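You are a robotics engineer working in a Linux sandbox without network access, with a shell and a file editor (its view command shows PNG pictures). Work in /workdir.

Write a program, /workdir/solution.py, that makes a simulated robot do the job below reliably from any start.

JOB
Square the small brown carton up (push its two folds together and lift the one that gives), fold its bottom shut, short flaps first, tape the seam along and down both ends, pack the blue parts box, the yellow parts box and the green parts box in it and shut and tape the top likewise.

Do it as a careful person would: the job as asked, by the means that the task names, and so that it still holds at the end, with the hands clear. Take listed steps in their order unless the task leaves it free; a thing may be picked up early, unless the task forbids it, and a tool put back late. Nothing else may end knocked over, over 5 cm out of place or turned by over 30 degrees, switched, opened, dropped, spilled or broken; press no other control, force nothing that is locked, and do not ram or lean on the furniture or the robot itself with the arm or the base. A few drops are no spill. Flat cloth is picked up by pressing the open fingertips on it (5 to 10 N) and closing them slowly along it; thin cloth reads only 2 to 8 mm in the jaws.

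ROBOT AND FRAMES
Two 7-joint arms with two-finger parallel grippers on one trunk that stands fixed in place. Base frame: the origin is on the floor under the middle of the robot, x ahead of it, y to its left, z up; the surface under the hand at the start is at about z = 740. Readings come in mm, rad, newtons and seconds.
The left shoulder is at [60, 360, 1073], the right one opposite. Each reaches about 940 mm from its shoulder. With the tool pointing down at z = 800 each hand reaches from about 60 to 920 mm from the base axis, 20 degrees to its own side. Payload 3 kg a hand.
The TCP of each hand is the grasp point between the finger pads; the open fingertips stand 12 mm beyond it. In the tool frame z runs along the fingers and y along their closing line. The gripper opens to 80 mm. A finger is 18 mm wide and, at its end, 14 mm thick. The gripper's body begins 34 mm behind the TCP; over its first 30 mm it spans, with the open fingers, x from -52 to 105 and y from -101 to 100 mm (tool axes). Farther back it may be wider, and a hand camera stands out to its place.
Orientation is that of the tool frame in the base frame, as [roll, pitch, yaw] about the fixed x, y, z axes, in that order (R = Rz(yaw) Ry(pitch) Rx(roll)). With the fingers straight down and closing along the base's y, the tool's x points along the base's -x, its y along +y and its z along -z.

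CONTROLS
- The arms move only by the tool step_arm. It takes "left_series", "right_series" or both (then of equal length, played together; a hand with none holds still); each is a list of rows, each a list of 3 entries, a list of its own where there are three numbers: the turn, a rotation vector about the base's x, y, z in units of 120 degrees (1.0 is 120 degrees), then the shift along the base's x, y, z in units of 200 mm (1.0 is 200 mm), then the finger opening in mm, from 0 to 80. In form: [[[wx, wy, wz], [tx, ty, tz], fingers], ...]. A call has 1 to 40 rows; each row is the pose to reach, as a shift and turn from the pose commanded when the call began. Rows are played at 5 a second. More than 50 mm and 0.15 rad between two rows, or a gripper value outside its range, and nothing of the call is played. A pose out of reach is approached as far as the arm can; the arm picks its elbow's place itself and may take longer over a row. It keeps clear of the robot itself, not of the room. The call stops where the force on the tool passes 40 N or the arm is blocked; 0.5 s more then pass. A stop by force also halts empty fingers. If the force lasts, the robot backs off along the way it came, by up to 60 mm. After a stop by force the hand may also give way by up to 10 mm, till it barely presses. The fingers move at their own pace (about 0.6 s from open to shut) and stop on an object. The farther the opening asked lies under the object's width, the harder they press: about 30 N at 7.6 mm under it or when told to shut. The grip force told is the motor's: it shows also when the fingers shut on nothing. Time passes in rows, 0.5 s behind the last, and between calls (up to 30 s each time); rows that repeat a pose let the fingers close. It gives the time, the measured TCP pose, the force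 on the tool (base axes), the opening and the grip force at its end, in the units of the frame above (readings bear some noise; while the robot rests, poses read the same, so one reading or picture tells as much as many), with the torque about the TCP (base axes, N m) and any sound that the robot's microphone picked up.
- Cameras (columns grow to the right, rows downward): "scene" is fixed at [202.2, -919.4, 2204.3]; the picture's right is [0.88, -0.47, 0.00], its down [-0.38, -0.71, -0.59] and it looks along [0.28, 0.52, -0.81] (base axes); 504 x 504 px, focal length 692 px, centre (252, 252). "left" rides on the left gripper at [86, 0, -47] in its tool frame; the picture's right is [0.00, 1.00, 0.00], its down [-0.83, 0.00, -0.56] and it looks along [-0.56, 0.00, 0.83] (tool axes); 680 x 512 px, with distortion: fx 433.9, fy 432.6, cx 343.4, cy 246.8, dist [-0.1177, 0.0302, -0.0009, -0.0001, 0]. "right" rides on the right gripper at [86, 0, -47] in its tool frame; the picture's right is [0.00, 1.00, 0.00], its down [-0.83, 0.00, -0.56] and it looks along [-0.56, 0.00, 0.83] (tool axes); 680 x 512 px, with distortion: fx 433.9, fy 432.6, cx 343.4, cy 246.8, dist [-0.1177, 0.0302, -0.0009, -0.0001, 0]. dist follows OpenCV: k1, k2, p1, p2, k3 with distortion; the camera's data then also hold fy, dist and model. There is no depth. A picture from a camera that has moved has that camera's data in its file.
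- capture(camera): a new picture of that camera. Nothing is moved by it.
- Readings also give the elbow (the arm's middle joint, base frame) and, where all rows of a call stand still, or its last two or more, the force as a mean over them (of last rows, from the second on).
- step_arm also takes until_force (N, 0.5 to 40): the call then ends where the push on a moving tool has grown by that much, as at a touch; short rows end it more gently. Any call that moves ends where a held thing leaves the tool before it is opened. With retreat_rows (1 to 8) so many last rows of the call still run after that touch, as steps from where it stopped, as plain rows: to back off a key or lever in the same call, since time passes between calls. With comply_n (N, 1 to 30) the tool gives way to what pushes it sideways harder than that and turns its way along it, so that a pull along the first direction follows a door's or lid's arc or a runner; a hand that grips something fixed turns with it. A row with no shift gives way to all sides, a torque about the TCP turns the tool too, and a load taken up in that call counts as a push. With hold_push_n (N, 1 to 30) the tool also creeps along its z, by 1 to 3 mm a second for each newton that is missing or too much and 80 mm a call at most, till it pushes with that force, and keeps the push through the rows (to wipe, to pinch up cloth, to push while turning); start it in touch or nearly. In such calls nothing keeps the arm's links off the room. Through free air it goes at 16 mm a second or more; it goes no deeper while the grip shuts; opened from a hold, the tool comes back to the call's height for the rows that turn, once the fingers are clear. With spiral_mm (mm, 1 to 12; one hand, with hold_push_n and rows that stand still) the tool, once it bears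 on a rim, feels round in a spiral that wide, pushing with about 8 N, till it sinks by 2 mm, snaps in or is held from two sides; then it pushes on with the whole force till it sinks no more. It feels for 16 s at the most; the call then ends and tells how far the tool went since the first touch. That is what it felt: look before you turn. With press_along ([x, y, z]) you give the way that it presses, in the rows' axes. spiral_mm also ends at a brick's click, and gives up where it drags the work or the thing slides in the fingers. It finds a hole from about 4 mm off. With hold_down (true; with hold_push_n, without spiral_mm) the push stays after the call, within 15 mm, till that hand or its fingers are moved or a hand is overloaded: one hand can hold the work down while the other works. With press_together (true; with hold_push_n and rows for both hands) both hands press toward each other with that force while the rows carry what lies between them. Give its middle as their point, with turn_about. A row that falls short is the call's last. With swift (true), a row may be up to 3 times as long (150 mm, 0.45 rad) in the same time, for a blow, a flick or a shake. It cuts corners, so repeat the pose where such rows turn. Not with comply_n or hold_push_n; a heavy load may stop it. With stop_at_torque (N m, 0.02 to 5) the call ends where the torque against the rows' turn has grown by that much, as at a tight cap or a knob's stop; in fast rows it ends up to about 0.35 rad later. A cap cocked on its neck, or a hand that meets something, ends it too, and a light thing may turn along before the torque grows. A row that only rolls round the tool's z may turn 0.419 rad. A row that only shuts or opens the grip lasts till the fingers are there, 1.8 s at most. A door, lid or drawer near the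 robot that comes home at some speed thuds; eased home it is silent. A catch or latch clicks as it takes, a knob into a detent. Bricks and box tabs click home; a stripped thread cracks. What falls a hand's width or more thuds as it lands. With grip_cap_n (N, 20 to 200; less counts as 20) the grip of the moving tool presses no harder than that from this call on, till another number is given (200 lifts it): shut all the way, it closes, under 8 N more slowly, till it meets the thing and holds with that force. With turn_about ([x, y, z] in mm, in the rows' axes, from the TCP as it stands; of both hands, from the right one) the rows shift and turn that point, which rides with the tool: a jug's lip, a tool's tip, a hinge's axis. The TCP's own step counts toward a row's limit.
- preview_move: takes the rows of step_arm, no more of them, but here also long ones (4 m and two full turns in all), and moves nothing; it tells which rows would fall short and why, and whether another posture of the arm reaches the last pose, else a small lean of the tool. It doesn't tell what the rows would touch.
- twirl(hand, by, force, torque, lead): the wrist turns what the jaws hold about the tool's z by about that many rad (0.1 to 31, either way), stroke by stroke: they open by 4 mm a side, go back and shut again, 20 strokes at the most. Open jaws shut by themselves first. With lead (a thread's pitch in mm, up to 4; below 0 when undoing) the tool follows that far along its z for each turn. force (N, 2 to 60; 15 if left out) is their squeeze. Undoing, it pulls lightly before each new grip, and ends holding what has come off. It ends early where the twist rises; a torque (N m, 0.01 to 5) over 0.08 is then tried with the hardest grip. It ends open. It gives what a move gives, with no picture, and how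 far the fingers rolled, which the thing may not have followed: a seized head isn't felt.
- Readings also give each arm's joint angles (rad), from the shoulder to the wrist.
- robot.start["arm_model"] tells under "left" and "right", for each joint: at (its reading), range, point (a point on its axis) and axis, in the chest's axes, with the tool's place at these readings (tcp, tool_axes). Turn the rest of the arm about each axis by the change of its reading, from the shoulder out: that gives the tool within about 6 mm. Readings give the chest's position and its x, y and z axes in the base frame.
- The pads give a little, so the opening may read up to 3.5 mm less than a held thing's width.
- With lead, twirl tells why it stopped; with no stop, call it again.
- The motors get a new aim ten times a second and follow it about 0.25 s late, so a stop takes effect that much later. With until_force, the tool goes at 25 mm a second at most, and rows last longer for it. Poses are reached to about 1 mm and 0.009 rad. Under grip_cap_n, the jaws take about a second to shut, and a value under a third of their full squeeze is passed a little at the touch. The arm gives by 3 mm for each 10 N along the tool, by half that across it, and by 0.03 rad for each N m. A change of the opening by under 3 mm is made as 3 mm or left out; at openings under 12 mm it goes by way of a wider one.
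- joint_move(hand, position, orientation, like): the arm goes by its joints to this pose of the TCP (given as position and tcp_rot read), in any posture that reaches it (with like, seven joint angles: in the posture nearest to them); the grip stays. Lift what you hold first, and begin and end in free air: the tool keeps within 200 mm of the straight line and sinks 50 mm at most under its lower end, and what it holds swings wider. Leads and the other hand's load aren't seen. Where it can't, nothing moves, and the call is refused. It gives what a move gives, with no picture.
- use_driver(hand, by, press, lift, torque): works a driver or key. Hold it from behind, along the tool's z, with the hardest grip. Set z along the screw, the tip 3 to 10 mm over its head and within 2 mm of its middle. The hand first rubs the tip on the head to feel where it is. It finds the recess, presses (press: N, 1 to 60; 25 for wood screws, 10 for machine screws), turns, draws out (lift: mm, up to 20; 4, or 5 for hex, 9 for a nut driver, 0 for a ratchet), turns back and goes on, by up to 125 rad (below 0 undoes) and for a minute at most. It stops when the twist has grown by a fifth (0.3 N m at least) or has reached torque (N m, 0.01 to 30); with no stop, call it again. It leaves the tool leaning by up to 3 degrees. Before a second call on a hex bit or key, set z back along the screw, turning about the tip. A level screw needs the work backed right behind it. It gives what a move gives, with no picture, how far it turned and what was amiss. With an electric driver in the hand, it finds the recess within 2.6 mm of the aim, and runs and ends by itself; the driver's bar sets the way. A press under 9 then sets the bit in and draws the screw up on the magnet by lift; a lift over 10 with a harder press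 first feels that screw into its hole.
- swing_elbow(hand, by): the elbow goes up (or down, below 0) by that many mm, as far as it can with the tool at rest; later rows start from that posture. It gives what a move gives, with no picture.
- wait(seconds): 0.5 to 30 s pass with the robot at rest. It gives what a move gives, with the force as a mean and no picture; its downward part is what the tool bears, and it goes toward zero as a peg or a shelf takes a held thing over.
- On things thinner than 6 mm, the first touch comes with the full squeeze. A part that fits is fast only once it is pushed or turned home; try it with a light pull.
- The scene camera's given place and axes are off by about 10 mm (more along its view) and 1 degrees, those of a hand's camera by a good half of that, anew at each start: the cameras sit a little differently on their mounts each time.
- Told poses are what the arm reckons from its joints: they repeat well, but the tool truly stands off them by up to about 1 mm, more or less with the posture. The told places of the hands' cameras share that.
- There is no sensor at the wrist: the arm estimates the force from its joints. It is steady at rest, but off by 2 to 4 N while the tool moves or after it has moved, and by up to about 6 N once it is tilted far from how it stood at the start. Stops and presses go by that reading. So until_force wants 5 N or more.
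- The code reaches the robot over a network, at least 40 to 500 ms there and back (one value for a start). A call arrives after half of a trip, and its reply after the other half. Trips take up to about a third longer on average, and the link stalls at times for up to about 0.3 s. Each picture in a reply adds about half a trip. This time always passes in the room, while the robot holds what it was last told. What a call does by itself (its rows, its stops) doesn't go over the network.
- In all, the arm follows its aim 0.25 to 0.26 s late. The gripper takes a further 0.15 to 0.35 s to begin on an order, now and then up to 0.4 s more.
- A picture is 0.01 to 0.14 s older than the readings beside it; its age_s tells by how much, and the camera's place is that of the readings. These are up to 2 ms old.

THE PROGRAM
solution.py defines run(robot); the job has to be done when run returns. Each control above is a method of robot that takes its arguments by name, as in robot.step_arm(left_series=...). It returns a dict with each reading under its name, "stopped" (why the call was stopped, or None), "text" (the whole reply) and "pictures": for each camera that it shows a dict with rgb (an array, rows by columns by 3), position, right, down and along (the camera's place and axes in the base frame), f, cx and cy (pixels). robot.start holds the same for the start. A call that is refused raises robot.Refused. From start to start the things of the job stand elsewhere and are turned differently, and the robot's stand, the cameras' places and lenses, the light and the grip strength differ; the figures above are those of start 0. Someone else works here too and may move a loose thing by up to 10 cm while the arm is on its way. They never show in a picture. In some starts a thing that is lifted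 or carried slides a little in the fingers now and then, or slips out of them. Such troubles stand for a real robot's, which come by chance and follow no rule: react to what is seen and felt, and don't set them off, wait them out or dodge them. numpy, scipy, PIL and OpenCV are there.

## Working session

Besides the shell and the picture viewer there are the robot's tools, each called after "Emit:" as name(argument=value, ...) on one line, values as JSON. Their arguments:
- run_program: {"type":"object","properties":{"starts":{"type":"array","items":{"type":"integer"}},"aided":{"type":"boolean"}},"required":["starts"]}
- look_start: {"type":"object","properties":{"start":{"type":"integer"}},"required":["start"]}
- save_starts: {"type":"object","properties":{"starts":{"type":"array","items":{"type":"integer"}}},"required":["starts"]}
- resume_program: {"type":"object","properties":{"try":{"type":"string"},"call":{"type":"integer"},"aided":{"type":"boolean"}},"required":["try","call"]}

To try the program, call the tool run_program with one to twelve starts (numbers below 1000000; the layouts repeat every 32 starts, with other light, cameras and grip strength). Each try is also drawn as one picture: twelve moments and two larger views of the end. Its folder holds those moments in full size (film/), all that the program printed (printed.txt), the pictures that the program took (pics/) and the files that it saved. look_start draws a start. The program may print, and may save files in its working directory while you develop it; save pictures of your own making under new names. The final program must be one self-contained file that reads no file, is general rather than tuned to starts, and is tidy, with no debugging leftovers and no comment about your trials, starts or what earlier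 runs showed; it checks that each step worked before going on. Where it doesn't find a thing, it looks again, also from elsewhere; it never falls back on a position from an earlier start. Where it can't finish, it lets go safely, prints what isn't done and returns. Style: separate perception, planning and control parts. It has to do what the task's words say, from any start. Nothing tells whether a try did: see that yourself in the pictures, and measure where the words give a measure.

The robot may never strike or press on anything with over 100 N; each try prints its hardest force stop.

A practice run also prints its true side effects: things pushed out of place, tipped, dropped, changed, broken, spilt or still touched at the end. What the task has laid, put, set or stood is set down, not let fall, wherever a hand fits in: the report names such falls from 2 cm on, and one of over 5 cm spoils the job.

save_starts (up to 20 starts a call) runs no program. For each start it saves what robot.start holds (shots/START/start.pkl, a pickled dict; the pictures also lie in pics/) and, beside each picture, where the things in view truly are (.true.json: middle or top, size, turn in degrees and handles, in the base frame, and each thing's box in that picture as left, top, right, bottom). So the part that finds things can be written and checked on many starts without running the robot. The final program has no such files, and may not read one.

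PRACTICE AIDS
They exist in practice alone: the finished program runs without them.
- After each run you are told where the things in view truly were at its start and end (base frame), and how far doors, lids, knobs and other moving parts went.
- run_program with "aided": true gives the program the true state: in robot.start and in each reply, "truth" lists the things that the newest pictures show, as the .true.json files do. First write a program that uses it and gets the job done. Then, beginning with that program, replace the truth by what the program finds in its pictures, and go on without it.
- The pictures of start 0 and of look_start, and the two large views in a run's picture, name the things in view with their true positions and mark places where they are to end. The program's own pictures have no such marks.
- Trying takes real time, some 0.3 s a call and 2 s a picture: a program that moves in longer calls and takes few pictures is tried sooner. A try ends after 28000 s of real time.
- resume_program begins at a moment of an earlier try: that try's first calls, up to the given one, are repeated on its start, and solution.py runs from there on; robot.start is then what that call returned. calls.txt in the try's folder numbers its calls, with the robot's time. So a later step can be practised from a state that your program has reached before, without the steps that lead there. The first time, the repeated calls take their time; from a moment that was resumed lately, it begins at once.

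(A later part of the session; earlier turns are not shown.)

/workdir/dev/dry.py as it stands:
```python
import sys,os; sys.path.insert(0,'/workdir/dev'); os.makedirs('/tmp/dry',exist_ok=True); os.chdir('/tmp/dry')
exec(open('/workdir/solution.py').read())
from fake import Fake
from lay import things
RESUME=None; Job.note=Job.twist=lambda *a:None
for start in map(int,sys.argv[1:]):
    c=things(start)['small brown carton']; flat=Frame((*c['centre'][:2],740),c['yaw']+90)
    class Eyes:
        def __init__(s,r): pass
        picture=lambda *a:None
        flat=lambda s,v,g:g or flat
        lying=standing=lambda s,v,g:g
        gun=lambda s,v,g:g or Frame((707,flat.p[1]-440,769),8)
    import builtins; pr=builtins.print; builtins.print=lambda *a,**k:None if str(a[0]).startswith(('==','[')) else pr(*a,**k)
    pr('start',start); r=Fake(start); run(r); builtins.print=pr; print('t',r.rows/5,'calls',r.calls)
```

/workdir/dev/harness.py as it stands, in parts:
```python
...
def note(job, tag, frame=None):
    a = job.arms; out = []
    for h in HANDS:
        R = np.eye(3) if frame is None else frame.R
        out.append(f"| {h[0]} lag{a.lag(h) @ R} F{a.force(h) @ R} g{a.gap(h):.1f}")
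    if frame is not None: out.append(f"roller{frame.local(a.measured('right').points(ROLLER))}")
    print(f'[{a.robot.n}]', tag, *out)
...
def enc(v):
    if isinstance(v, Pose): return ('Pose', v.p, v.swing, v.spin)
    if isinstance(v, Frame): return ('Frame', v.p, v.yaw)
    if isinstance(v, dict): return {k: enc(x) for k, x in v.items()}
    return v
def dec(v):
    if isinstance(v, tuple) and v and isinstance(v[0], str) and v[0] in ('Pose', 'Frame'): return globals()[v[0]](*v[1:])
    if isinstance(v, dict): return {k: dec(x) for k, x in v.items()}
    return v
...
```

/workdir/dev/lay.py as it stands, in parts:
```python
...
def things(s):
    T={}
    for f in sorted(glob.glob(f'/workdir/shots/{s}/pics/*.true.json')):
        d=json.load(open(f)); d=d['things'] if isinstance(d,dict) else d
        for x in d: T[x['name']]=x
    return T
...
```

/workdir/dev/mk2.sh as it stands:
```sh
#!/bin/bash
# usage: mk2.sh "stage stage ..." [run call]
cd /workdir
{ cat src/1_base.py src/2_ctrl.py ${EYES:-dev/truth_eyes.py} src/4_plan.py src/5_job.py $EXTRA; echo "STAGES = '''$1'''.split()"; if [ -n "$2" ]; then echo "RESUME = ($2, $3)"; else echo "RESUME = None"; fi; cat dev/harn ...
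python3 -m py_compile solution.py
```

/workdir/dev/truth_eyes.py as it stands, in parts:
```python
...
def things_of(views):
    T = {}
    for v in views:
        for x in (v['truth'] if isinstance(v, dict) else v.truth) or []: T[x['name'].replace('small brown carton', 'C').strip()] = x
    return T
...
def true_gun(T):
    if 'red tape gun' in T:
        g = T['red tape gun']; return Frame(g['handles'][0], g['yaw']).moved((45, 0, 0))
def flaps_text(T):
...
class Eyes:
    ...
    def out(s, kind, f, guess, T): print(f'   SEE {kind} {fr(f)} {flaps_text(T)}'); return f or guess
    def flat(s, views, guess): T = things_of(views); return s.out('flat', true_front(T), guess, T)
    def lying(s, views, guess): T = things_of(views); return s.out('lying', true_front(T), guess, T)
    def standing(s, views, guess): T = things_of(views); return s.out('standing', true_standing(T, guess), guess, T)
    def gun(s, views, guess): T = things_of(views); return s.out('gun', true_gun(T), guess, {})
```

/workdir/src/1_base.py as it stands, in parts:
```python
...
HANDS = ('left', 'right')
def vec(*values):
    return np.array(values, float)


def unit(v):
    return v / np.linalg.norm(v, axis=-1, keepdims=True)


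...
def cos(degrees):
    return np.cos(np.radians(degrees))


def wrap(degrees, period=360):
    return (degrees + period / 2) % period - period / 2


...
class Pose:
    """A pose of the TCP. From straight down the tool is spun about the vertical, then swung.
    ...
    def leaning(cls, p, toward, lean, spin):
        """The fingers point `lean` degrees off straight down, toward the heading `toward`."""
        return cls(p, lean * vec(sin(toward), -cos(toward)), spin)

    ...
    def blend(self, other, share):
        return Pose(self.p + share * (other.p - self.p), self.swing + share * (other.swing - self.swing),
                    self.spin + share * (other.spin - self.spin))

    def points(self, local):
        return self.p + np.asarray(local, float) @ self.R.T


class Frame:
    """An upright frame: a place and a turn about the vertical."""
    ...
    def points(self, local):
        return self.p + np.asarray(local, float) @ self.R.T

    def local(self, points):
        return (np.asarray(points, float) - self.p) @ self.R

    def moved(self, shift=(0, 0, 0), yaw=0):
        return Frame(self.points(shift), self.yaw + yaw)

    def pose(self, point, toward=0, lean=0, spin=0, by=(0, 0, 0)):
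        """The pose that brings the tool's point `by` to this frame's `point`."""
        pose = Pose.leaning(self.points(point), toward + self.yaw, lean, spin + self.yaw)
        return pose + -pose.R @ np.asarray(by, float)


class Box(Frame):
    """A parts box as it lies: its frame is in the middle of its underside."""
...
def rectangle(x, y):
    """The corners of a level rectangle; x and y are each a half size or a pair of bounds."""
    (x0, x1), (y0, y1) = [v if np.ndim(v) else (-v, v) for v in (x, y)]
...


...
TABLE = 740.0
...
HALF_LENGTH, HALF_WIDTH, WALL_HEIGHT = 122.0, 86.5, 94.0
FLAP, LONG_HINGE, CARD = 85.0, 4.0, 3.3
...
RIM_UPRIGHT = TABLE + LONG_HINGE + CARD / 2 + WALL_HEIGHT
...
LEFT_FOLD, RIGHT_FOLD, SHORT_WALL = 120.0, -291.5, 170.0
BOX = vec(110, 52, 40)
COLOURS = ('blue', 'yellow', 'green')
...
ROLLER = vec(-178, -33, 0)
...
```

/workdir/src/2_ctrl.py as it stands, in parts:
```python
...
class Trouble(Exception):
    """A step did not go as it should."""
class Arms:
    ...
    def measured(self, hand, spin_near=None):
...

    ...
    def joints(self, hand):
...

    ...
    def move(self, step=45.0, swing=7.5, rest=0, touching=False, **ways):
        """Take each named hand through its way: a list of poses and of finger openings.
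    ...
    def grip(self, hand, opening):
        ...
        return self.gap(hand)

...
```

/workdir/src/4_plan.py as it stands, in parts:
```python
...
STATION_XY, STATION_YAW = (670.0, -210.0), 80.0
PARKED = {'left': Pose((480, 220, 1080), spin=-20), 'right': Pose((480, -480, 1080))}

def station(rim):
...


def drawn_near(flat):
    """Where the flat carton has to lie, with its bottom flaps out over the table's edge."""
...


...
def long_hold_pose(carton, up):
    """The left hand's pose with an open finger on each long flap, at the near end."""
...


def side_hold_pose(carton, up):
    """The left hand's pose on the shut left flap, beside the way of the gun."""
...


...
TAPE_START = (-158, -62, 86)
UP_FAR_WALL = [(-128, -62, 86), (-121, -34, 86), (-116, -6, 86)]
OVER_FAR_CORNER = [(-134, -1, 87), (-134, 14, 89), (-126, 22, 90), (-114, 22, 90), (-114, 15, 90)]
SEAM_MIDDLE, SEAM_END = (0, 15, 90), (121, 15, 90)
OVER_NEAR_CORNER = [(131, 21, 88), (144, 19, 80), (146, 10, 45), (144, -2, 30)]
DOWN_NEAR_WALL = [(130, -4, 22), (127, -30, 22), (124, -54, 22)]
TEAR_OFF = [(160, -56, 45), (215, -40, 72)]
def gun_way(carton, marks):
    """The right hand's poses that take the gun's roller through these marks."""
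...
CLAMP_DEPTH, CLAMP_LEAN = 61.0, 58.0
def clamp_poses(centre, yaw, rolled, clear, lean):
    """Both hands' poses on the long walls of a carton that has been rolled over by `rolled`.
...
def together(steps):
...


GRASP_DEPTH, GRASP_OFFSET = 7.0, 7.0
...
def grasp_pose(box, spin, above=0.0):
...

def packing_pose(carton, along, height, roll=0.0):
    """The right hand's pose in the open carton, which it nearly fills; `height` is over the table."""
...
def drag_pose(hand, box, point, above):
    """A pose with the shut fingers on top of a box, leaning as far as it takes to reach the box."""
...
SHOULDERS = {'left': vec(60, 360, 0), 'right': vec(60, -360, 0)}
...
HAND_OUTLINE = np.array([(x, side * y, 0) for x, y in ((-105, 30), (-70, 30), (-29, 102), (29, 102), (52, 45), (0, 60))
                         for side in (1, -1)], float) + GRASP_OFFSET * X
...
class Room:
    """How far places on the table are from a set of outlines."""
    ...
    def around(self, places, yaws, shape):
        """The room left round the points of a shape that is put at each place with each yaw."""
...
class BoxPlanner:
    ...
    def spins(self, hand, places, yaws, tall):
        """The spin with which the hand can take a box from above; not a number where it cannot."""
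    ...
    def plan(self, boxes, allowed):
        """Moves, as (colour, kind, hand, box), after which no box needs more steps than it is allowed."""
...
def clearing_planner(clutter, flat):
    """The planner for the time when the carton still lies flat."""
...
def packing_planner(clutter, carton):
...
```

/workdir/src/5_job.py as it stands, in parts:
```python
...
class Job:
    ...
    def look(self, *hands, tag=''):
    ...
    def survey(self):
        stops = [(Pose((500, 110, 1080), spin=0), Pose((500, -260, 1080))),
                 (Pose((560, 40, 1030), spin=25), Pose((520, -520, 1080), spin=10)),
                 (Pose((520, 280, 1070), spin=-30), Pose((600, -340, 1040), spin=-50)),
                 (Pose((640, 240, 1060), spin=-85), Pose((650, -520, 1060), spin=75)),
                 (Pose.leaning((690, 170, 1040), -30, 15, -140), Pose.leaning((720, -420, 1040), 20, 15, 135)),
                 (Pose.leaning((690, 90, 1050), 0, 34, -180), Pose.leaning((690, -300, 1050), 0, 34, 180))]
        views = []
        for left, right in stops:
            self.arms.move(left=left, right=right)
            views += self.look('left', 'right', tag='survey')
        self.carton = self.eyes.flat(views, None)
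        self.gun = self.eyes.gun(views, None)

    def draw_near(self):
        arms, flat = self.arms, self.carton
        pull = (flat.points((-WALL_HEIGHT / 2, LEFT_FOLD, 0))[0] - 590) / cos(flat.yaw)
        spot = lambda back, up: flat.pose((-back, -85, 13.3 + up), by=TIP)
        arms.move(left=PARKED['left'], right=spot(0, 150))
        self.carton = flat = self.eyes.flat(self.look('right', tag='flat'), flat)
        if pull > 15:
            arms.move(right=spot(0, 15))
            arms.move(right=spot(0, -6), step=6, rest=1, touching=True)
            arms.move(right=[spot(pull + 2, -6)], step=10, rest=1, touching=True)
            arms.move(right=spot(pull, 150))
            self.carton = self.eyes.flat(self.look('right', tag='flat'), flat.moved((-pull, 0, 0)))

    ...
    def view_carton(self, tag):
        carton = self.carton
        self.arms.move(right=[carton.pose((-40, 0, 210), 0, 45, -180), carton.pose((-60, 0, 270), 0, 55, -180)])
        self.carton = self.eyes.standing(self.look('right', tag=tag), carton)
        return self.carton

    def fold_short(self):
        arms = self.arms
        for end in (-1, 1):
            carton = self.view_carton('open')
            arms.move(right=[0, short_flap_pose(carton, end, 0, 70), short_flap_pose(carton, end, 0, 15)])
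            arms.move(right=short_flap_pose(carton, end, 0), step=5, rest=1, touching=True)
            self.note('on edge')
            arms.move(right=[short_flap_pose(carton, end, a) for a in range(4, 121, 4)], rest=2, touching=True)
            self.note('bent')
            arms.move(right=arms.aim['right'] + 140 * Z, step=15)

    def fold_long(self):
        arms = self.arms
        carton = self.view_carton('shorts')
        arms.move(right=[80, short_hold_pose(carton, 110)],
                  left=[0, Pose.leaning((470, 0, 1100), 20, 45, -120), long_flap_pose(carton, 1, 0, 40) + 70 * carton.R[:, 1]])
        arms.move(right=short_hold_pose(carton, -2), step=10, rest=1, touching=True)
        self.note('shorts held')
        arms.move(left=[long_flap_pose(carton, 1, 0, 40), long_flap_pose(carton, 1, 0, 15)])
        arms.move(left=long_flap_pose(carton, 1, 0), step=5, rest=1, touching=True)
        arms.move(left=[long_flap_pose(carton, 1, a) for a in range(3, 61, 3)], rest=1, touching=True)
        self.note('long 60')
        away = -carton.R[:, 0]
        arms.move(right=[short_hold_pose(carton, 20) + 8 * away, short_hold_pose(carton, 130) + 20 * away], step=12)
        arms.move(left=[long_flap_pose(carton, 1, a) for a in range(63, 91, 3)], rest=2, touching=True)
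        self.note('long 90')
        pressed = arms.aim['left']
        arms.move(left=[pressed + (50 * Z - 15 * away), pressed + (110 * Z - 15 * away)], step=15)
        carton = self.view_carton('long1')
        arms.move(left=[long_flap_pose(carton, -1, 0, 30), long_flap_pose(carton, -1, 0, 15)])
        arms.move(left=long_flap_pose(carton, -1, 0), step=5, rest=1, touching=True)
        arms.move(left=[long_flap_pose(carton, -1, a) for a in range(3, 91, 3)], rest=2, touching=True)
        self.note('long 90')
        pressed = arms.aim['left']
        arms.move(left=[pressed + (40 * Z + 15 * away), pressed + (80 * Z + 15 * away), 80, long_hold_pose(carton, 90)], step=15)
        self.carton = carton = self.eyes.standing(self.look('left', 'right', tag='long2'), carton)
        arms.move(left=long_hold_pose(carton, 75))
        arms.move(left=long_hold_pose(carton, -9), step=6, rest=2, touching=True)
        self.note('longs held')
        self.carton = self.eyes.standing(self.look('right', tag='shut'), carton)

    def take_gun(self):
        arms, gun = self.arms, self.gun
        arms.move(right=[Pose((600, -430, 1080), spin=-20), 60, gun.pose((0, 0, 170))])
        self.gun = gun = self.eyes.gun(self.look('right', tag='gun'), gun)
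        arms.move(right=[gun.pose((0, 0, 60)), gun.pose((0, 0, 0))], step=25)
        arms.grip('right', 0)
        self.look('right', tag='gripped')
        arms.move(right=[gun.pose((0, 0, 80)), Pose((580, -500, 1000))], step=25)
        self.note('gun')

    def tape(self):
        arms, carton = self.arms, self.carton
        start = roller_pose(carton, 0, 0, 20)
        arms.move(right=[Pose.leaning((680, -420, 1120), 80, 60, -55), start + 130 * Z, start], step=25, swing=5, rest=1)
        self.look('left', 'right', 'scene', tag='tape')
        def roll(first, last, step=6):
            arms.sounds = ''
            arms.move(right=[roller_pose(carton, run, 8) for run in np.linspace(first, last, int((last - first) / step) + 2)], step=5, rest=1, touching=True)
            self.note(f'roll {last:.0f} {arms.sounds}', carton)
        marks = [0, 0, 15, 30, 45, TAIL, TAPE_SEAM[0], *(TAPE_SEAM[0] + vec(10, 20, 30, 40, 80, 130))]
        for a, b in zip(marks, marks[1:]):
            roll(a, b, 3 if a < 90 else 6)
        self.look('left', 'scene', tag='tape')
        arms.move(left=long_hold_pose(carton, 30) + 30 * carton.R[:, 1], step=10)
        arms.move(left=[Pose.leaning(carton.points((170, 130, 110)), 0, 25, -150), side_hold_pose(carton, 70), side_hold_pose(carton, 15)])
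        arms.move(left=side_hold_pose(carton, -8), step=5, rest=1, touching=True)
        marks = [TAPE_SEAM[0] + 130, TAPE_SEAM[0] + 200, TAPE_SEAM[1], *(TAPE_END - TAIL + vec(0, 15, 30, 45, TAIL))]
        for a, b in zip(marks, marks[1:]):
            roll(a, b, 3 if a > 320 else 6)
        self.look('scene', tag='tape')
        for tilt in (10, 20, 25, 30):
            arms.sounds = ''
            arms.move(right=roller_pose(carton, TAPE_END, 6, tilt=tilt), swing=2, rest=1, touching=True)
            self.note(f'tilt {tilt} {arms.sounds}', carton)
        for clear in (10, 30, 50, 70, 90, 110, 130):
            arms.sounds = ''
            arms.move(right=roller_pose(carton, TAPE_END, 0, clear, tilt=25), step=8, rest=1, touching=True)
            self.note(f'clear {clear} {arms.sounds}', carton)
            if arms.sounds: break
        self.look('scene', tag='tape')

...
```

View /tmp/m.png

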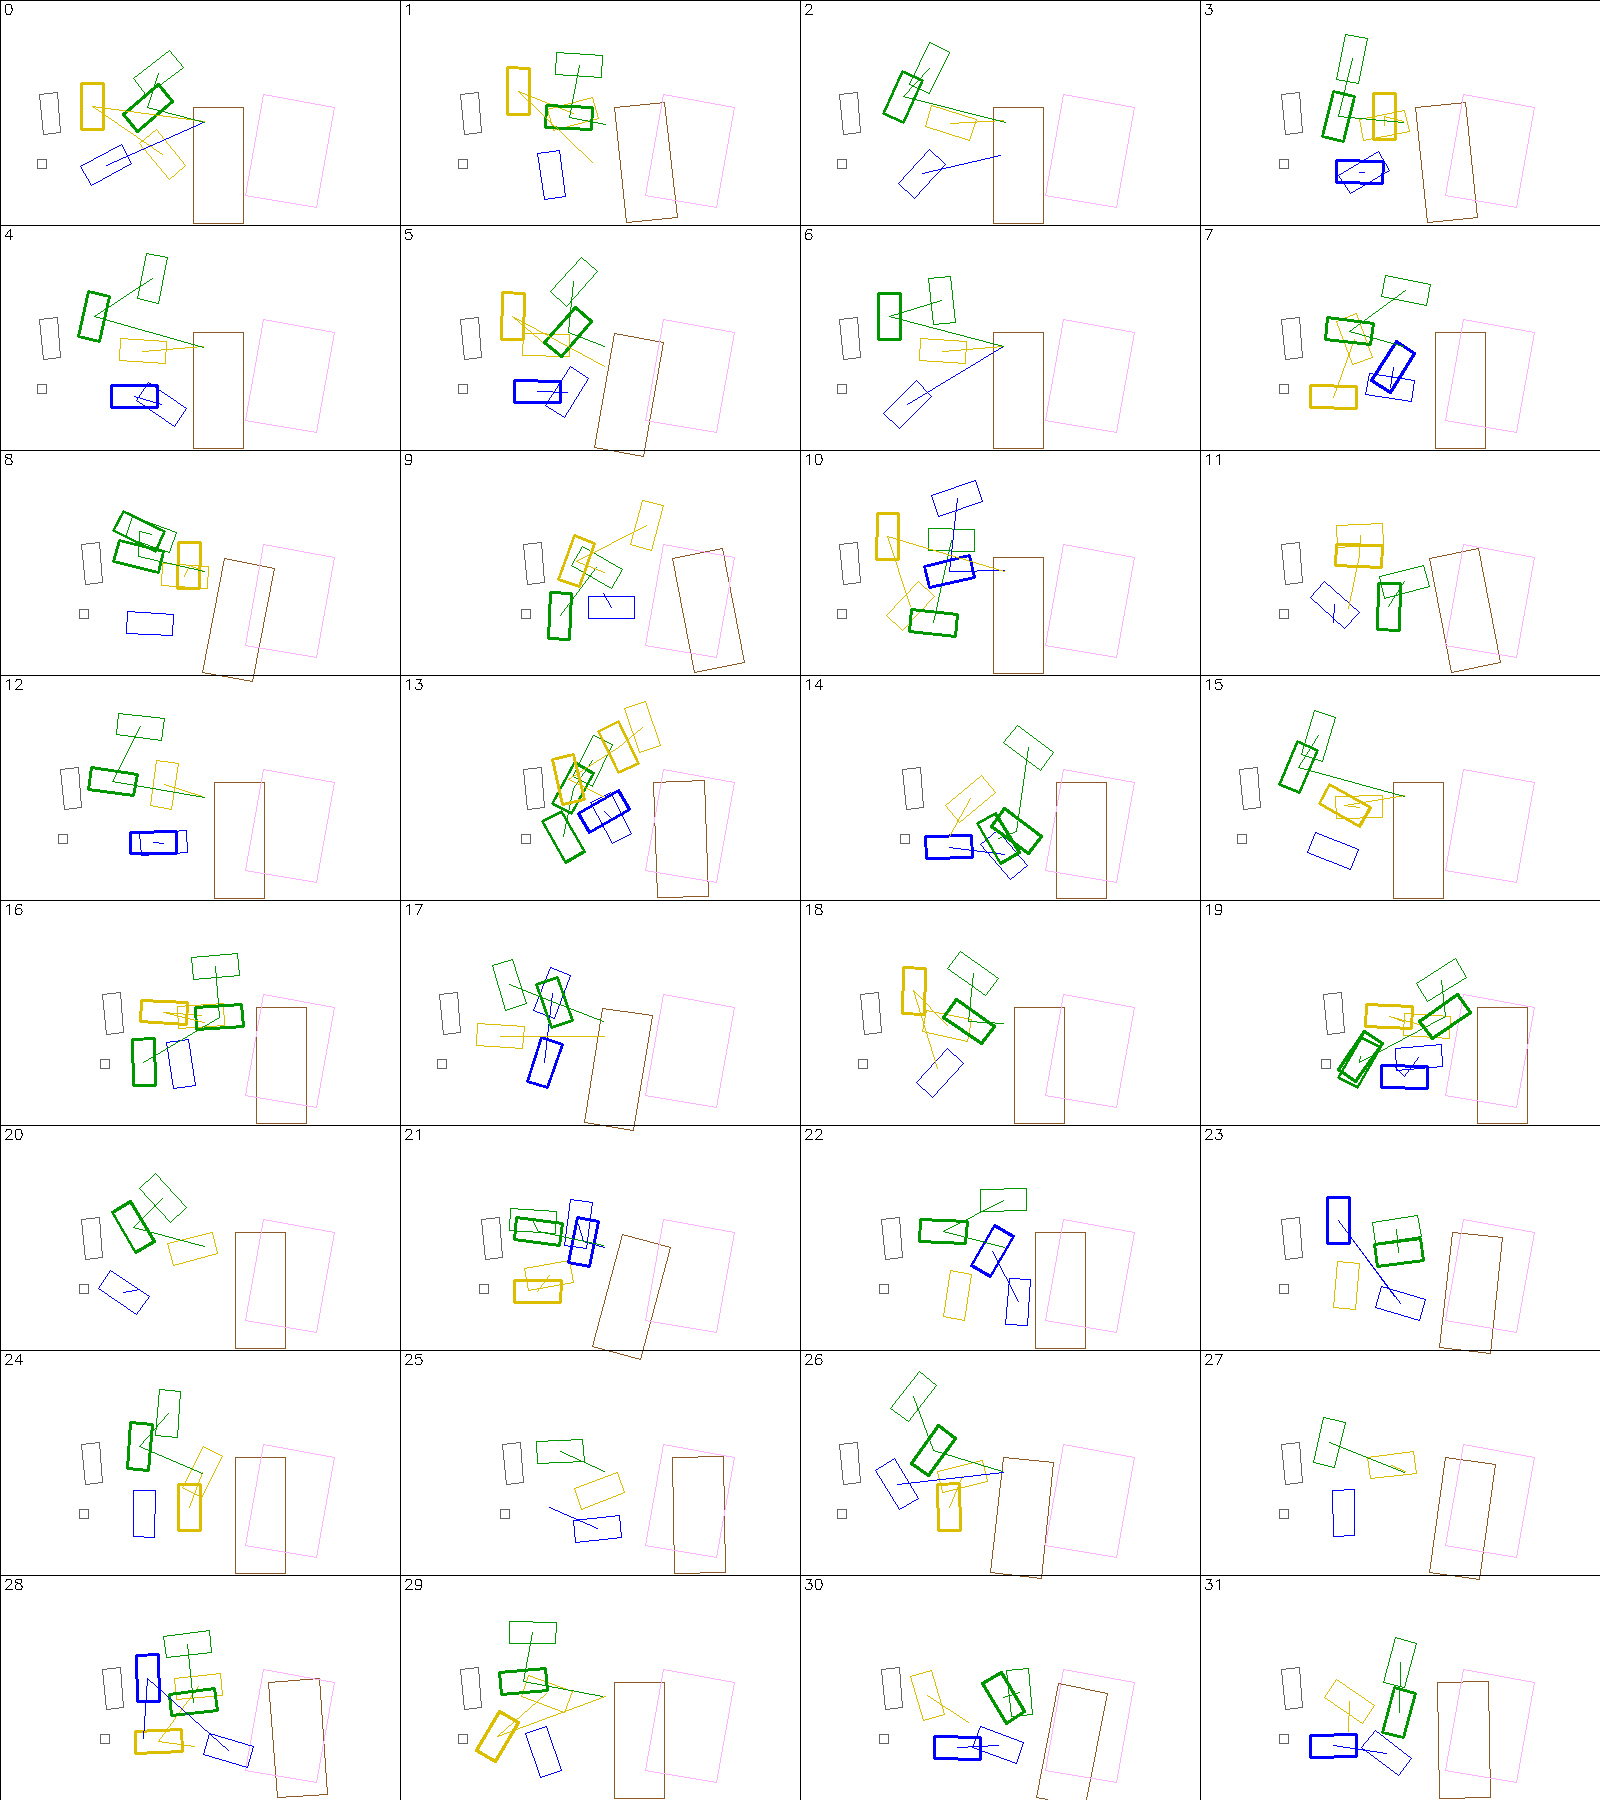

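```bash
cd /workdir; python3 - <<'E'
s=open('src/5_job.py').read()
s=s[:s.index("    def take_gun(self):")]+'''    def take_gun(self):
        arms, gun = self.arms, self.gun
        arms.move(right=[Pose((600, -430, 1080), spin=-20), 60, gun.pose((0, 0, 170))])
        self.gun = gun = self.eyes.gun(self.look('right', tag='gun'), gun)
        arms.move(right=[gun.pose((0, 0, 60)), gun.pose((0, 0, 0))], step=25)
        arms.grip('right', 0)
        self.look('right', tag='gripped')
        arms.move(right=[gun.pose((0, 0, 80)), Pose((580, -500, 1000))], step=25)
        self.note('gun')

    def roll(self, *marks):
        arms = self.arms
        arms.sounds = ''
        arms.move(right=gun_way(self.carton, [self.mark, *marks]), rest=1, touching=True)
        self.mark = marks[-1]
        self.note(f'roll {self.mark} {arms.sounds}', self.carton)

    def tape(self):
        arms, carton = self.arms, self.carton
        self.mark = TAPE_START
        start = gun_way(carton, [TAPE_START])[0]
        arms.move(right=[Pose.leaning((680, -420, 1120), 80, 60, -55), start + 130 * Z, start], step=25, swing=5, rest=1)
        self.note('start', carton)
        self.look('left', 'right', tag='tape')
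        self.roll(UP_FAR_WALL[0])
        self.roll(*UP_FAR_WALL[1:])
        self.roll(*OVER_FAR_CORNER)
        self.roll(SEAM_MIDDLE)
        self.look('left', tag='tape')
        arms.move(left=long_hold_pose(carton, 30) + 30 * carton.R[:, 1], step=10)
        arms.move(left=[Pose.leaning(carton.points((170, 130, 110)), 0, 25, -150), side_hold_pose(carton, 70), side_hold_pose(carton, 15)])
        self.look('left', tag='tape')
        arms.move(left=side_hold_pose(carton, -12), step=5, rest=1, touching=True)
        self.roll(SEAM_END)
        self.roll(*OVER_NEAR_CORNER, DOWN_NEAR_WALL[0])
        self.roll(*DOWN_NEAR_WALL[1:])
        self.roll(*TEAR_OFF)
        arms.sounds = ''
        arms.move(right=[arms.aim['right'] + vec(0, -60, 130), Pose.leaning((520, -440, 1130), 80, 50, -70), Pose((580, -500, 1000))], step=30, swing=6)
        self.note('off ' + arms.sounds)
        arms.move(left=[side_hold_pose(carton, 20), side_hold_pose(carton, 120) + 60 * carton.R[:, 0]], step=15)

    def put_gun(self):
        arms, gun = self.arms, self.gun
        arms.move(right=[gun.pose((0, 0, 80)), gun.pose((0, 0, 15))], step=30, swing=6)
        arms.move(right=gun.pose((0, 0, -1)), step=4, rest=1, touching=True)
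        self.note('gun down')
        arms.grip('right', 60)
        arms.move(right=gun.pose((0, 0, 170)))
        self.gun = self.eyes.gun(self.look('right', tag='gun'), gun)

    def turn_over(self):
        arms, carton = self.arms, self.carton
        centre = carton.p - CLAMP_DEPTH * Z
        wide = clamp_poses(centre + 130 * Z, carton.yaw, 0, 70, CLAMP_LEAN)
        arms.move(left=[80, wide['left']], right=[80, Pose((620, -450, 1080)), wide['right']])
        self.carton = carton = self.eyes.standing(self.look('left', 'right', tag='taped'), carton)
        centre, yaw, goal = carton.p - CLAMP_DEPTH * Z, carton.yaw, station(RIM_UPRIGHT)
        arms.move(**together([clamp_poses(centre + up * Z, yaw, 0, clear, CLAMP_LEAN) for up, clear in ((40, 35), (0, 12))]), step=20)
        arms.move(**clamp_poses(centre, yaw, 0, -4, CLAMP_LEAN), step=3, rest=2, touching=True)
        self.note('clamped', carton)
        aloft, down = vec(*goal.p[:2], 940), goal.p + (CLAMP_DEPTH - WALL_HEIGHT) * Z
        steps = [clamp_poses(centre + t * (aloft - centre), yaw + t * (goal.yaw - yaw), 0, -4, np.interp(t, [0.2, 1], [CLAMP_LEAN, 90]))
                 for t in np.linspace(0, 1, 11)[1:]]
        arms.move(**together(steps), rest=1, touching=True)
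        self.note('aloft', carton)
        for angles in (range(5, 91, 5), range(95, 181, 5)):
            arms.move(**together([clamp_poses(aloft, goal.yaw, rolled, -4, 90) for rolled in angles]), rest=1, touching=True)
            self.note('rolled', carton)
            self.look('scene', tag='flip')
        steps = [clamp_poses(aloft + t * (down + 15 * Z - aloft), goal.yaw, 180, -4, np.interp(t, [0, 0.7], [90, CLAMP_LEAN]))
                 for t in np.linspace(0, 1, 13)[1:]]
        arms.move(**together(steps), rest=1, touching=True)
        self.note('low', carton)
        self.look('scene', tag='flip')
        arms.move(**clamp_poses(down - 1 * Z, goal.yaw, 180, -4, CLAMP_LEAN), step=3, rest=1, touching=True)
        self.note('down', carton)
        arms.move(**clamp_poses(down, goal.yaw, 180, 15, CLAMP_LEAN), step=4)
        arms.move(**together([clamp_poses(down + up * Z, goal.yaw, 180, clear, CLAMP_LEAN) for up, clear in ((50, 45), (210, 70))]))
        self.carton = self.eyes.standing(self.look('left', 'right', tag='upright'), goal)
        arms.move(left=PARKED['left'], right=Pose((600, -380, 1100), spin=-60))

    def see_boxes(self, *hands):
        self.boxes = self.eyes.boxes(self.look(*hands, tag='boxes'), self.boxes)

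    def hover(self, hand, pose):
        """Bring a hand over its work by a high way, with the other one parked."""
        arms, other = self.arms, HANDS[1 - HANDS.index(hand)]
        if np.linalg.norm(arms.aim[other].p - PARKED[other].p) > 10:
            arms.move(**{other: self.high_way(other, PARKED[other])})
        arms.move(**{hand: self.high_way(hand, pose)})

    def high_way(self, hand, pose):
        here = self.arms.aim[hand]
        return [here + max(self.headroom - here.p[2], 0) * Z, pose + max(self.headroom - pose.p[2], 0) * Z, pose]

    def pick(self, hand, colour, planner):
        arms, box = self.arms, self.boxes[colour]
        spin = float(planner.spins(hand, box.p, np.array(box.yaw), planner.tall))
        self.hover(hand, grasp_pose(box, spin, 130))
        self.see_boxes(hand)
        box = self.boxes[colour]
        spin += wrap(box.yaw - spin, 180)
        arms.move(**{hand: [box.size[1] + 14, grasp_pose(box, spin, 40)]})
        arms.move(**{hand: grasp_pose(box, spin)}, step=12, rest=1)
        arms.grip(hand, 0)
        self.note('picked')

    def lift_box(self, colour, hand, goal, planner):
        arms = self.arms
        self.pick(hand, colour, planner)
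        spin = float(planner.spins(hand, goal.p, np.array(goal.yaw), planner.tall))
        start, end = arms.aim[hand], grasp_pose(goal, spin)
        between = [start.blend(end, share) for share in np.linspace(0, 1, 20)]
        cramped = min(planner.tall.around(pose.p, np.array(pose.spin), HAND_OUTLINE) for pose in between) < 3
        up = (self.headroom - start.p[2] if cramped else 60) * Z
        arms.move(**{hand: [start + up, end + up, end + 12 * Z]}, step=30)
        self.look(hand, tag='held')
        arms.move(**{hand: end + -0.5 * Z}, step=4, rest=1, touching=True)
        self.note('set')
        arms.grip(hand, goal.size[1] + 14)
        arms.move(**{hand: end + 130 * Z})
        self.boxes[colour] = goal
        self.see_boxes(hand)

    def drag_box(self, colour, hand, goal):
        arms, box = self.arms, self.boxes[colour]
        arms.opening[hand] = 0.0
        self.hover(hand, drag_pose(hand, box, box.p, 110) + -40 * unit(vec(*(box.p - SHOULDERS[hand])[:2], 0)))
        self.see_boxes(hand)
        box = self.boxes[colour]
        back = 6 * unit(box.p - goal.p)
        arms.move(**{hand: drag_pose(hand, box, box.p + back, 12)}, step=30)
        arms.move(**{hand: drag_pose(hand, box, box.p + back, -3)}, step=4, rest=1, touching=True)
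        self.note('on box')
        arms.move(**{hand: drag_pose(hand, box, goal.p + 0.7 * back, -3)}, step=9, rest=1, touching=True)
        self.note('dragged')
        arms.move(**{hand: drag_pose(hand, box, goal.p, 110)}, step=30)
        self.boxes[colour] = goal
        self.see_boxes(hand)
        self.note(f'goal {goal.p} {goal.yaw:.0f}')

    def arrange(self, planner, allowed):
        for _ in range(4):
            moves = planner.plan(self.boxes, allowed)
            if not moves:
                return
            self.note(str([(m[0], m[1], m[2], m[3].p[:2].round().tolist()) for m in moves]))
            for colour, kind, hand, goal in moves:
                if kind == 'drag':
                    self.drag_box(colour, hand, goal)
                else:
                    self.lift_box(colour, hand, goal, planner)
        raise Trouble('the parts boxes do not stay where they are put')

    def clear_table(self):
        self.headroom = 900
        self.arrange(clearing_planner(self.clutter, self.carton), dict.fromkeys(COLOURS, 1))
        self.headroom = 1000

    def pack(self, colour, end):
        arms = self.arms
        planner = packing_planner(self.clutter, self.carton)
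        self.arrange(planner, {colour: 0})
        self.pick('right', colour, planner)
        size, carton = self.boxes.pop(colour).size, self.carton
        rest = CARD + size[2] - GRASP_DEPTH + 4 * abs(end)
        arms.move(right=self.high_way('right', packing_pose(carton, 10 * end, 275, 9 * end)), step=30)
        arms.move(left=Pose.leaning(carton.points((250, 60, 230)), -100, 25, -100))
        self.carton = carton = self.eyes.standing(self.look('left', 'right', tag='pack'), carton)
        arms.move(right=packing_pose(carton, 10 * end, 240, 9 * end))
        arms.move(right=[packing_pose(carton, 10 * end, 110, 9 * end), packing_pose(carton, 20 * end, rest + 12, 9 * end)], step=10, rest=1, touching=True)
        self.note('inside', carton)
        arms.move(right=packing_pose(carton, 20 * end, rest - 0.5, 9 * end), step=3, rest=1, touching=True)
        self.note('laid', carton)
        arms.grip('right', size[1] + 14)
        self.look('left', 'right', 'scene', tag='inside')
        arms.move(right=packing_pose(carton, 14 * end, rest + 38, 6 * end), step=10, touching=True)
        if end:
            low = rest + 6
            arms.move(right=[0, packing_pose(carton, -20 * end, rest + 38, -9 * end)], step=8, swing=4, rest=2, touching=True)
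            arms.move(right=packing_pose(carton, -20 * end, low, -9 * end), step=8, touching=True)
            self.note('beside', carton)
            way = [packing_pose(carton, 0, low), packing_pose(carton, 8 * end, low)]
            way += [item for opening in range(10, 81, 10) for item in (opening, way[-1])]
            arms.move(right=way, step=5, swing=3, rest=2, touching=True)
            self.note('pushed', carton)
            self.look('right', tag='inside')
        arms.move(right=[packing_pose(carton, 0, rest + 45), packing_pose(carton, 0, 270)], step=20)
        self.carton = self.eyes.standing(self.look('left', 'right', tag='packed'), carton)

    def note(self, *a):
        pass
'''
s=s.replace("""        self.gun = self.eyes.gun(views, None)
""","""        self.gun = self.eyes.gun(views, None)
        self.boxes = self.eyes.boxes(views, {})
        self.clutter = self.eyes.clutter(views)
""")
s=s.replace("long_hold_pose(carton, -9), step=6","long_hold_pose(carton, -13), step=6")
s=s.replace("""        pull = (flat.points((-WALL_HEIGHT / 2, LEFT_FOLD, 0))[0] - 590) / cos(flat.yaw)
""","""        pull = -flat.local(drawn_near(flat).p)[0]
""")
s=s.replace("arms.move(left=PARKED['left'], right=spot(0, 150))","self.hover('right', spot(0, 150))")
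s=s.replace("""        carton = self.carton
        self.arms.move(right=[carton.pose((-40""","""        carton = self.carton
        self.arms.move(right=[self.arms.aim['right'] + max(carton.p[2] + 150 - self.arms.aim['right'].p[2], 0) * Z, carton.pose((-40""")
s=s.replace("""        arms = self.arms
        for end in (-1, 1):""","""        arms = self.arms
        arms.move(left=self.high_way('left', PARKED['left']))
        for end in (-1, 1):""")
s=s.replace("""[0, Pose.leaning((470, 0, 1100), 20, 45, -120)""","""[0, Pose((490, 120, 1100), spin=-20), Pose.leaning((470, 0, 1100), 20, 45, -120)""")
open('src/5_job.py','w').write(s)
s=open('src/4_plan.py').read()
s=s.replace("PARKED = {'left': Pose((480, 220, 1080), spin=-20), 'right': Pose((480, -480, 1080))}","PARKED = {'left': Pose((480, 380, 1080), spin=-20), 'right': Pose((480, -480, 1080))}")
open('src/4_plan.py','w').write(s)
s=open('dev/truth_eyes.py').read()
s=s.replace(".moved((45, 0, 0))",".moved((57, 0, 0))")
s+='''    def boxes(s, views, guess):
        T = things_of(views); out = dict(guess)
        for c in COLOURS:
            b = T.get(c + ' parts box')
            if b and (c in guess or not guess): out[c] = Box((*b['centre'][:2], TABLE), b['yaw'], BOX)
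        print('   SEE boxes', *[f"{c[0]}{T[c + ' parts box']['centre']} {T[c + ' parts box']['yaw']:.0f} t{T[c + ' parts box'].get('tilt')}" for c in COLOURS if c + ' parts box' in T]); return out
    def clutter(s, views):
        return Room([Frame(x['centre'], x.get('yaw', 0)).points(rectangle(x['size'][0] / 2, x['size'][1] / 2)) for n, x in things_of(views).items()
                     if 'centre' in x and 'size' in x and n[:1] != 'C' and 'parts box' not in n and max(x['size']) < 400]).distance == 0
'''
s=s.replace("def standing(s, views, guess): T = things_of(views); return","def standing(s, views, guess): T = things_of(views); guess.p[2] < 880 and s.boxes(views, {}); return")
open('dev/truth_eyes.py','w').write(s)
s=open('dev/harness.py').read()
s=s.replace("    if isinstance(v, Frame): return","    if isinstance(v, Box): return ('Box', v.p, v.yaw, v.size)\n    if isinstance(v, Frame): return").replace("('Pose', 'Frame')","('Pose', 'Frame', 'Box')")
s=s.replace("""    if frame is not None: out.append(f"roller{frame.local(a.measured('right').points(ROLLER))}")""","""    if frame is not None: out.append(f"Mx{100 * (np.array(a.reading['right_moment']) @ R)[0]:.0f} j4={a.joints('right')[3]:.2f}")""")
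open('dev/harness.py','w').write(s)
s=open('dev/dry.py').read()
s=s.replace("        gun=lambda","""        clutter=lambda s,v:Room([rectangle((600,820),(flat.p[1]+440,900))]).distance==0
        boxes=lambda s,v,g:g or ({} if hasattr(s,'b') else setattr(s,'b',1) or {k:Box((*things(start)[k+' parts box']['centre'][:2],740),things(start)[k+' parts box']['yaw'],BOX) for k in COLOURS})
        gun=lambda""")
open('dev/dry.py','w').write(s)
E
cat > dev/ALL <<'E'
survey clear_table draw_near square prop stand_up fold_short fold_long take_gun tape put_gun turn_over pack('blue',1) pack('yellow',-1) pack('green',0) fold_short fold_long take_gun tape put_gun
E
dev/mk2.sh "$(cat dev/ALL)"; python3 dev/dry.py 10 13
```

```text
start 10
survey         l: m0.70@j4 dq0.18  [0.3, 0.2, 0.1, 2.0, -0.6, 0.4, -2.2] r: m0.66@j4 dq0.15  [-0.1, 0.1, 0.2, 2.2, -0.3, 0.2, -2.8]
clear_table    l: m0.03@j4 dq0.39 FAIL3 [0.4, 0.6, -0.1, 2.0, 0.0, -0.1, -3.1] r: m0.62@j4 dq0.11  [-0.5, -0.3, 0.2, 2.4, 0.1, 1.1, -0.3]
draw_near      l: m0.56@j7 dq0.13  [0.2, -0.4, -0.3, 2.5, -0.1, 1.1, -0.3] r: m0.63@j4 dq0.17  [-0.2, 0.4, 0.5, 2.0, -0.3, 0.8, 0.5]
square         l: m0.58@j4 dq0.13  [0.5, 0.8, -0.0, 1.8, 0.1, 0.5, -1.1] r: m0.96@j4 dq0.14  [-0.5, 0.5, 0.8, 2.0, -0.4, 0.8, -1.1]
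prop           l: m0.51@j4 dq0.24  [1.4, 0.3, -0.2, 2.4, -1.9, 1.3, -0.4] r: m0.87@j4 dq0.11  [-0.8, -0.1, 0.8, 2.2, 0.1, 1.1, -1.0]
stand_up       l: m0.63@j4 dq0.23  [0.6, -0.1, -0.0, 2.0, -0.0, 1.2, 0.3] r: m0.63@j4 dq0.06  [-1.0, -0.4, 0.6, 2.4, 0.3, 1.1, -0.5]
fold_short     l: m0.58@j4 dq0.09  [0.4, -0.4, -0.4, 2.5, -0.2, 1.1, -0.3] r: m0.02@j7 dq0.19  [-1.7, -0.3, 1.8, 2.0, 0.5, 1.0, 1.6]
fold_long      l: m0.59@j4 dq0.12  [0.8, 0.7, 0.1, 1.7, -2.0, 0.8, -0.8] r: m0.43@j7 dq0.13  [-2.1, -0.2, 2.0, 1.8, 1.1, 1.4, 1.3]
take_gun       r: m0.02@j1 dq0.35  [-2.1, -0.2, 1.9, 2.2, 0.2, 0.9, -0.4]
tape           l: m0.84@j2 dq0.22  [-0.1, 0.6, 0.7, 1.6, 0.7, 0.9, -1.7] r: m0.00@j1 dq0.12  [-2.5, -0.1, 2.3, 2.2, 0.1, 0.9, -0.3]
put_gun        r: m0.00@j1 dq0.12  [-2.7, -0.7, 2.3, 1.7, 0.6, 1.0, -0.7]
turn_over      l: m0.49@j2 dq0.12  [-0.2, -0.4, 0.2, 2.5, 0.1, 1.1, -0.5] r: m0.00@j1 dq0.20  [-2.0, 0.1, 2.0, 2.0, -0.1, 1.1, 1.1]
pack('blue',1) l: m0.52@j4 dq0.20  [-0.1, 0.4, 0.6, 1.7, 0.2, 1.0, -1.4] r: m0.42@j2 dq0.30  [-0.7, 0.7, 1.2, 1.7, -0.7, 1.2, -0.7]
pack('yellow',-1) l: m0.45@j4 dq0.19  [-0.1, 0.4, 0.5, 1.7, 0.3, 1.0, -1.5] r: m0.28@j3 dq0.39  [-2.2, -0.5, 2.3, 1.8, 0.4, 1.1, -1.4]
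pack('green',0) l: m0.58@j4 dq0.09  [-0.1, 0.4, 0.5, 1.7, 0.3, 1.0, -1.5] r: m0.21@j3 dq0.22  [-2.1, -0.5, 2.3, 1.8, 0.4, 1.1, -1.4]
fold_short     l: m0.58@j4 dq0.09  [-0.4, -0.4, 0.3, 2.5, 0.1, 1.1, -0.5] r: m0.12@j7 dq0.22  [-2.0, -0.3, 2.2, 2.1, 0.6, 0.9, 1.6]
fold_long      l: m0.48@j5 dq0.18  [0.3, 1.0, 0.8, 1.7, -2.4, 1.2, -0.9] r: m0.43@j3 dq0.12  [-2.4, -0.2, 2.3, 2.0, 1.2, 1.3, 1.1]
take_gun       r: m0.00@j1 dq0.25  [-2.2, -0.2, 1.9, 2.2, 0.2, 0.9, -0.4]
tape           l: m0.11@j2 dq0.15  [-0.5, 1.4, 1.4, 1.6, -0.7, 0.8, -1.0] r: m0.00@j1 dq0.18  [-2.5, -0.1, 2.2, 2.2, 0.1, 0.9, -0.3]
put_gun        r: m0.00@j1 dq0.14  [-2.7, -0.7, 2.3, 1.7, 0.6, 1.0, -0.7]
t 625.5 calls 221
start 13
survey         l: m0.70@j4 dq0.18  [0.3, 0.2, 0.1, 2.0, -0.6, 0.4, -2.2] r: m0.50@j4 dq0.15  [-0.2, 0.1, 0.2, 2.2, -0.3, 0.2, -2.8]
clear_table    l: m0.50@j6 dq0.14  [0.2, 1.0, 0.5, 1.1, -0.5, 1.2, -1.9] r: m0.22@j4 dq0.20  [-0.4, -0.3, 0.1, 2.4, 0.0, 1.1, -0.3]
draw_near      l: m0.52@j4 dq0.19  [-0.4, -0.4, 0.3, 2.5, 0.1, 1.1, -0.5] r: m0.63@j4 dq0.12  [-0.2, 0.3, 0.3, 2.1, -0.1, 0.8, 0.1]
square         l: m0.58@j4 dq0.19  [0.3, 1.1, 0.5, 1.4, -0.6, 0.8, -0.6] r: m0.95@j2 dq0.14  [-0.5, 0.4, 0.5, 2.0, -0.3, 0.8, -1.5]
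prop           l: m0.69@j2 dq0.12  [1.0, 0.7, 0.4, 1.9, -1.9, 1.6, -0.6] r: m0.94@j4 dq0.07  [-0.7, -0.0, 0.5, 2.1, 0.0, 1.1, -1.2]
stand_up       l: m0.62@j4 dq0.23  [-0.4, -0.1, 0.9, 2.0, 0.1, 1.2, 0.2] r: m0.63@j4 dq0.10  [-0.8, -0.4, 0.4, 2.4, 0.2, 1.1, -0.4]
fold_short     l: m0.58@j4 dq0.13  [-0.5, -0.4, 0.4, 2.5, 0.2, 1.1, -0.6] r: m0.00@j7 dq0.17  [-0.7, 0.1, 0.9, 2.1, 0.1, 0.9, 1.9]
fold_long      l: m0.59@j3 dq0.16  [-1.4, -1.0, 2.1, 1.7, -1.4, 0.2, -0.7] r: m0.16@j7 dq0.18  [-1.0, 0.1, 1.0, 1.9, 0.9, 1.3, 1.4]
take_gun       r: m0.65@j2 dq0.16  [-1.3, 0.1, 1.0, 2.2, -0.1, 0.9, -0.2]
tape           l: m0.00@j3 dq0.18  [-2.4, -0.6, 2.8, 1.5, 1.3, 1.2, -1.9] r: m0.13@j4 dq0.21  [-1.5, 0.2, 1.3, 2.2, -0.2, 0.9, -0.1]
put_gun        r: m0.60@j2 dq0.13  [-1.0, 0.9, 0.8, 1.4, -0.7, 1.2, -0.3]
turn_over      l: m0.00@j3 dq0.17  [-2.3, 0.6, 2.3, 2.4, -0.4, 1.2, -0.0] r: m0.04@j2 dq0.14  [-1.2, -0.1, 1.2, 2.0, 0.1, 1.1, 0.9]
pack('blue',1) l: m0.56@j3 dq0.32  [-2.0, -0.5, 2.2, 1.6, 0.9, 1.3, -1.8] r: m0.38@j2 dq0.21  [-0.7, 0.8, 1.3, 1.7, -0.8, 1.3, -0.6]
pack('yellow',-1) l: m0.42@j3 dq0.20  [-2.0, -0.5, 2.1, 1.6, 0.9, 1.3, -1.8] r: m0.42@j2 dq0.32  [-0.7, 0.7, 1.2, 1.7, -0.7, 1.2, -0.7]
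pack('green',0) l: m0.61@j4 dq0.30  [-0.6, 0.7, 1.2, 1.7, -0.2, 1.0, -1.2] r: m0.38@j2 dq0.12  [-0.7, 0.7, 1.2, 1.7, -0.7, 1.2, -0.7]
fold_short     l: m0.52@j3 dq0.34  [-2.3, 0.6, 2.3, 2.4, -0.4, 1.2, -0.0] r: m0.00@j7 dq0.16  [-1.8, -0.5, 2.0, 2.1, 0.8, 1.0, 1.4]
fold_long      l: m0.01@j3 dq0.12  [-1.9, -0.9, 2.8, 1.6, -1.9, 0.6, -0.6] r: m0.58@j3 dq0.10  [-2.2, -0.2, 2.1, 2.0, 1.2, 1.4, 1.1]
take_gun       r: m0.00@j1 dq0.31  [-2.0, -1.2, 1.4, 2.1, 1.2, 1.5, -1.0]
tape           l: m0.00@j3 dq0.28  [-2.4, -0.7, 2.8, 1.5, 1.4, 1.2, -2.0] r: m0.03@j1 dq0.27  [-2.4, -0.1, 2.1, 2.2, 0.1, 0.9, -0.4]
put_gun        r: m0.00@j1 dq0.24  [-2.8, -1.3, 1.7, 1.3, 1.3, 1.5, -1.1]
t 611.3 calls 213<string>:247: UserWarning: Gimbal lock detected. Setting third angle to zero since it is not possible to uniquely determine all angles.
```

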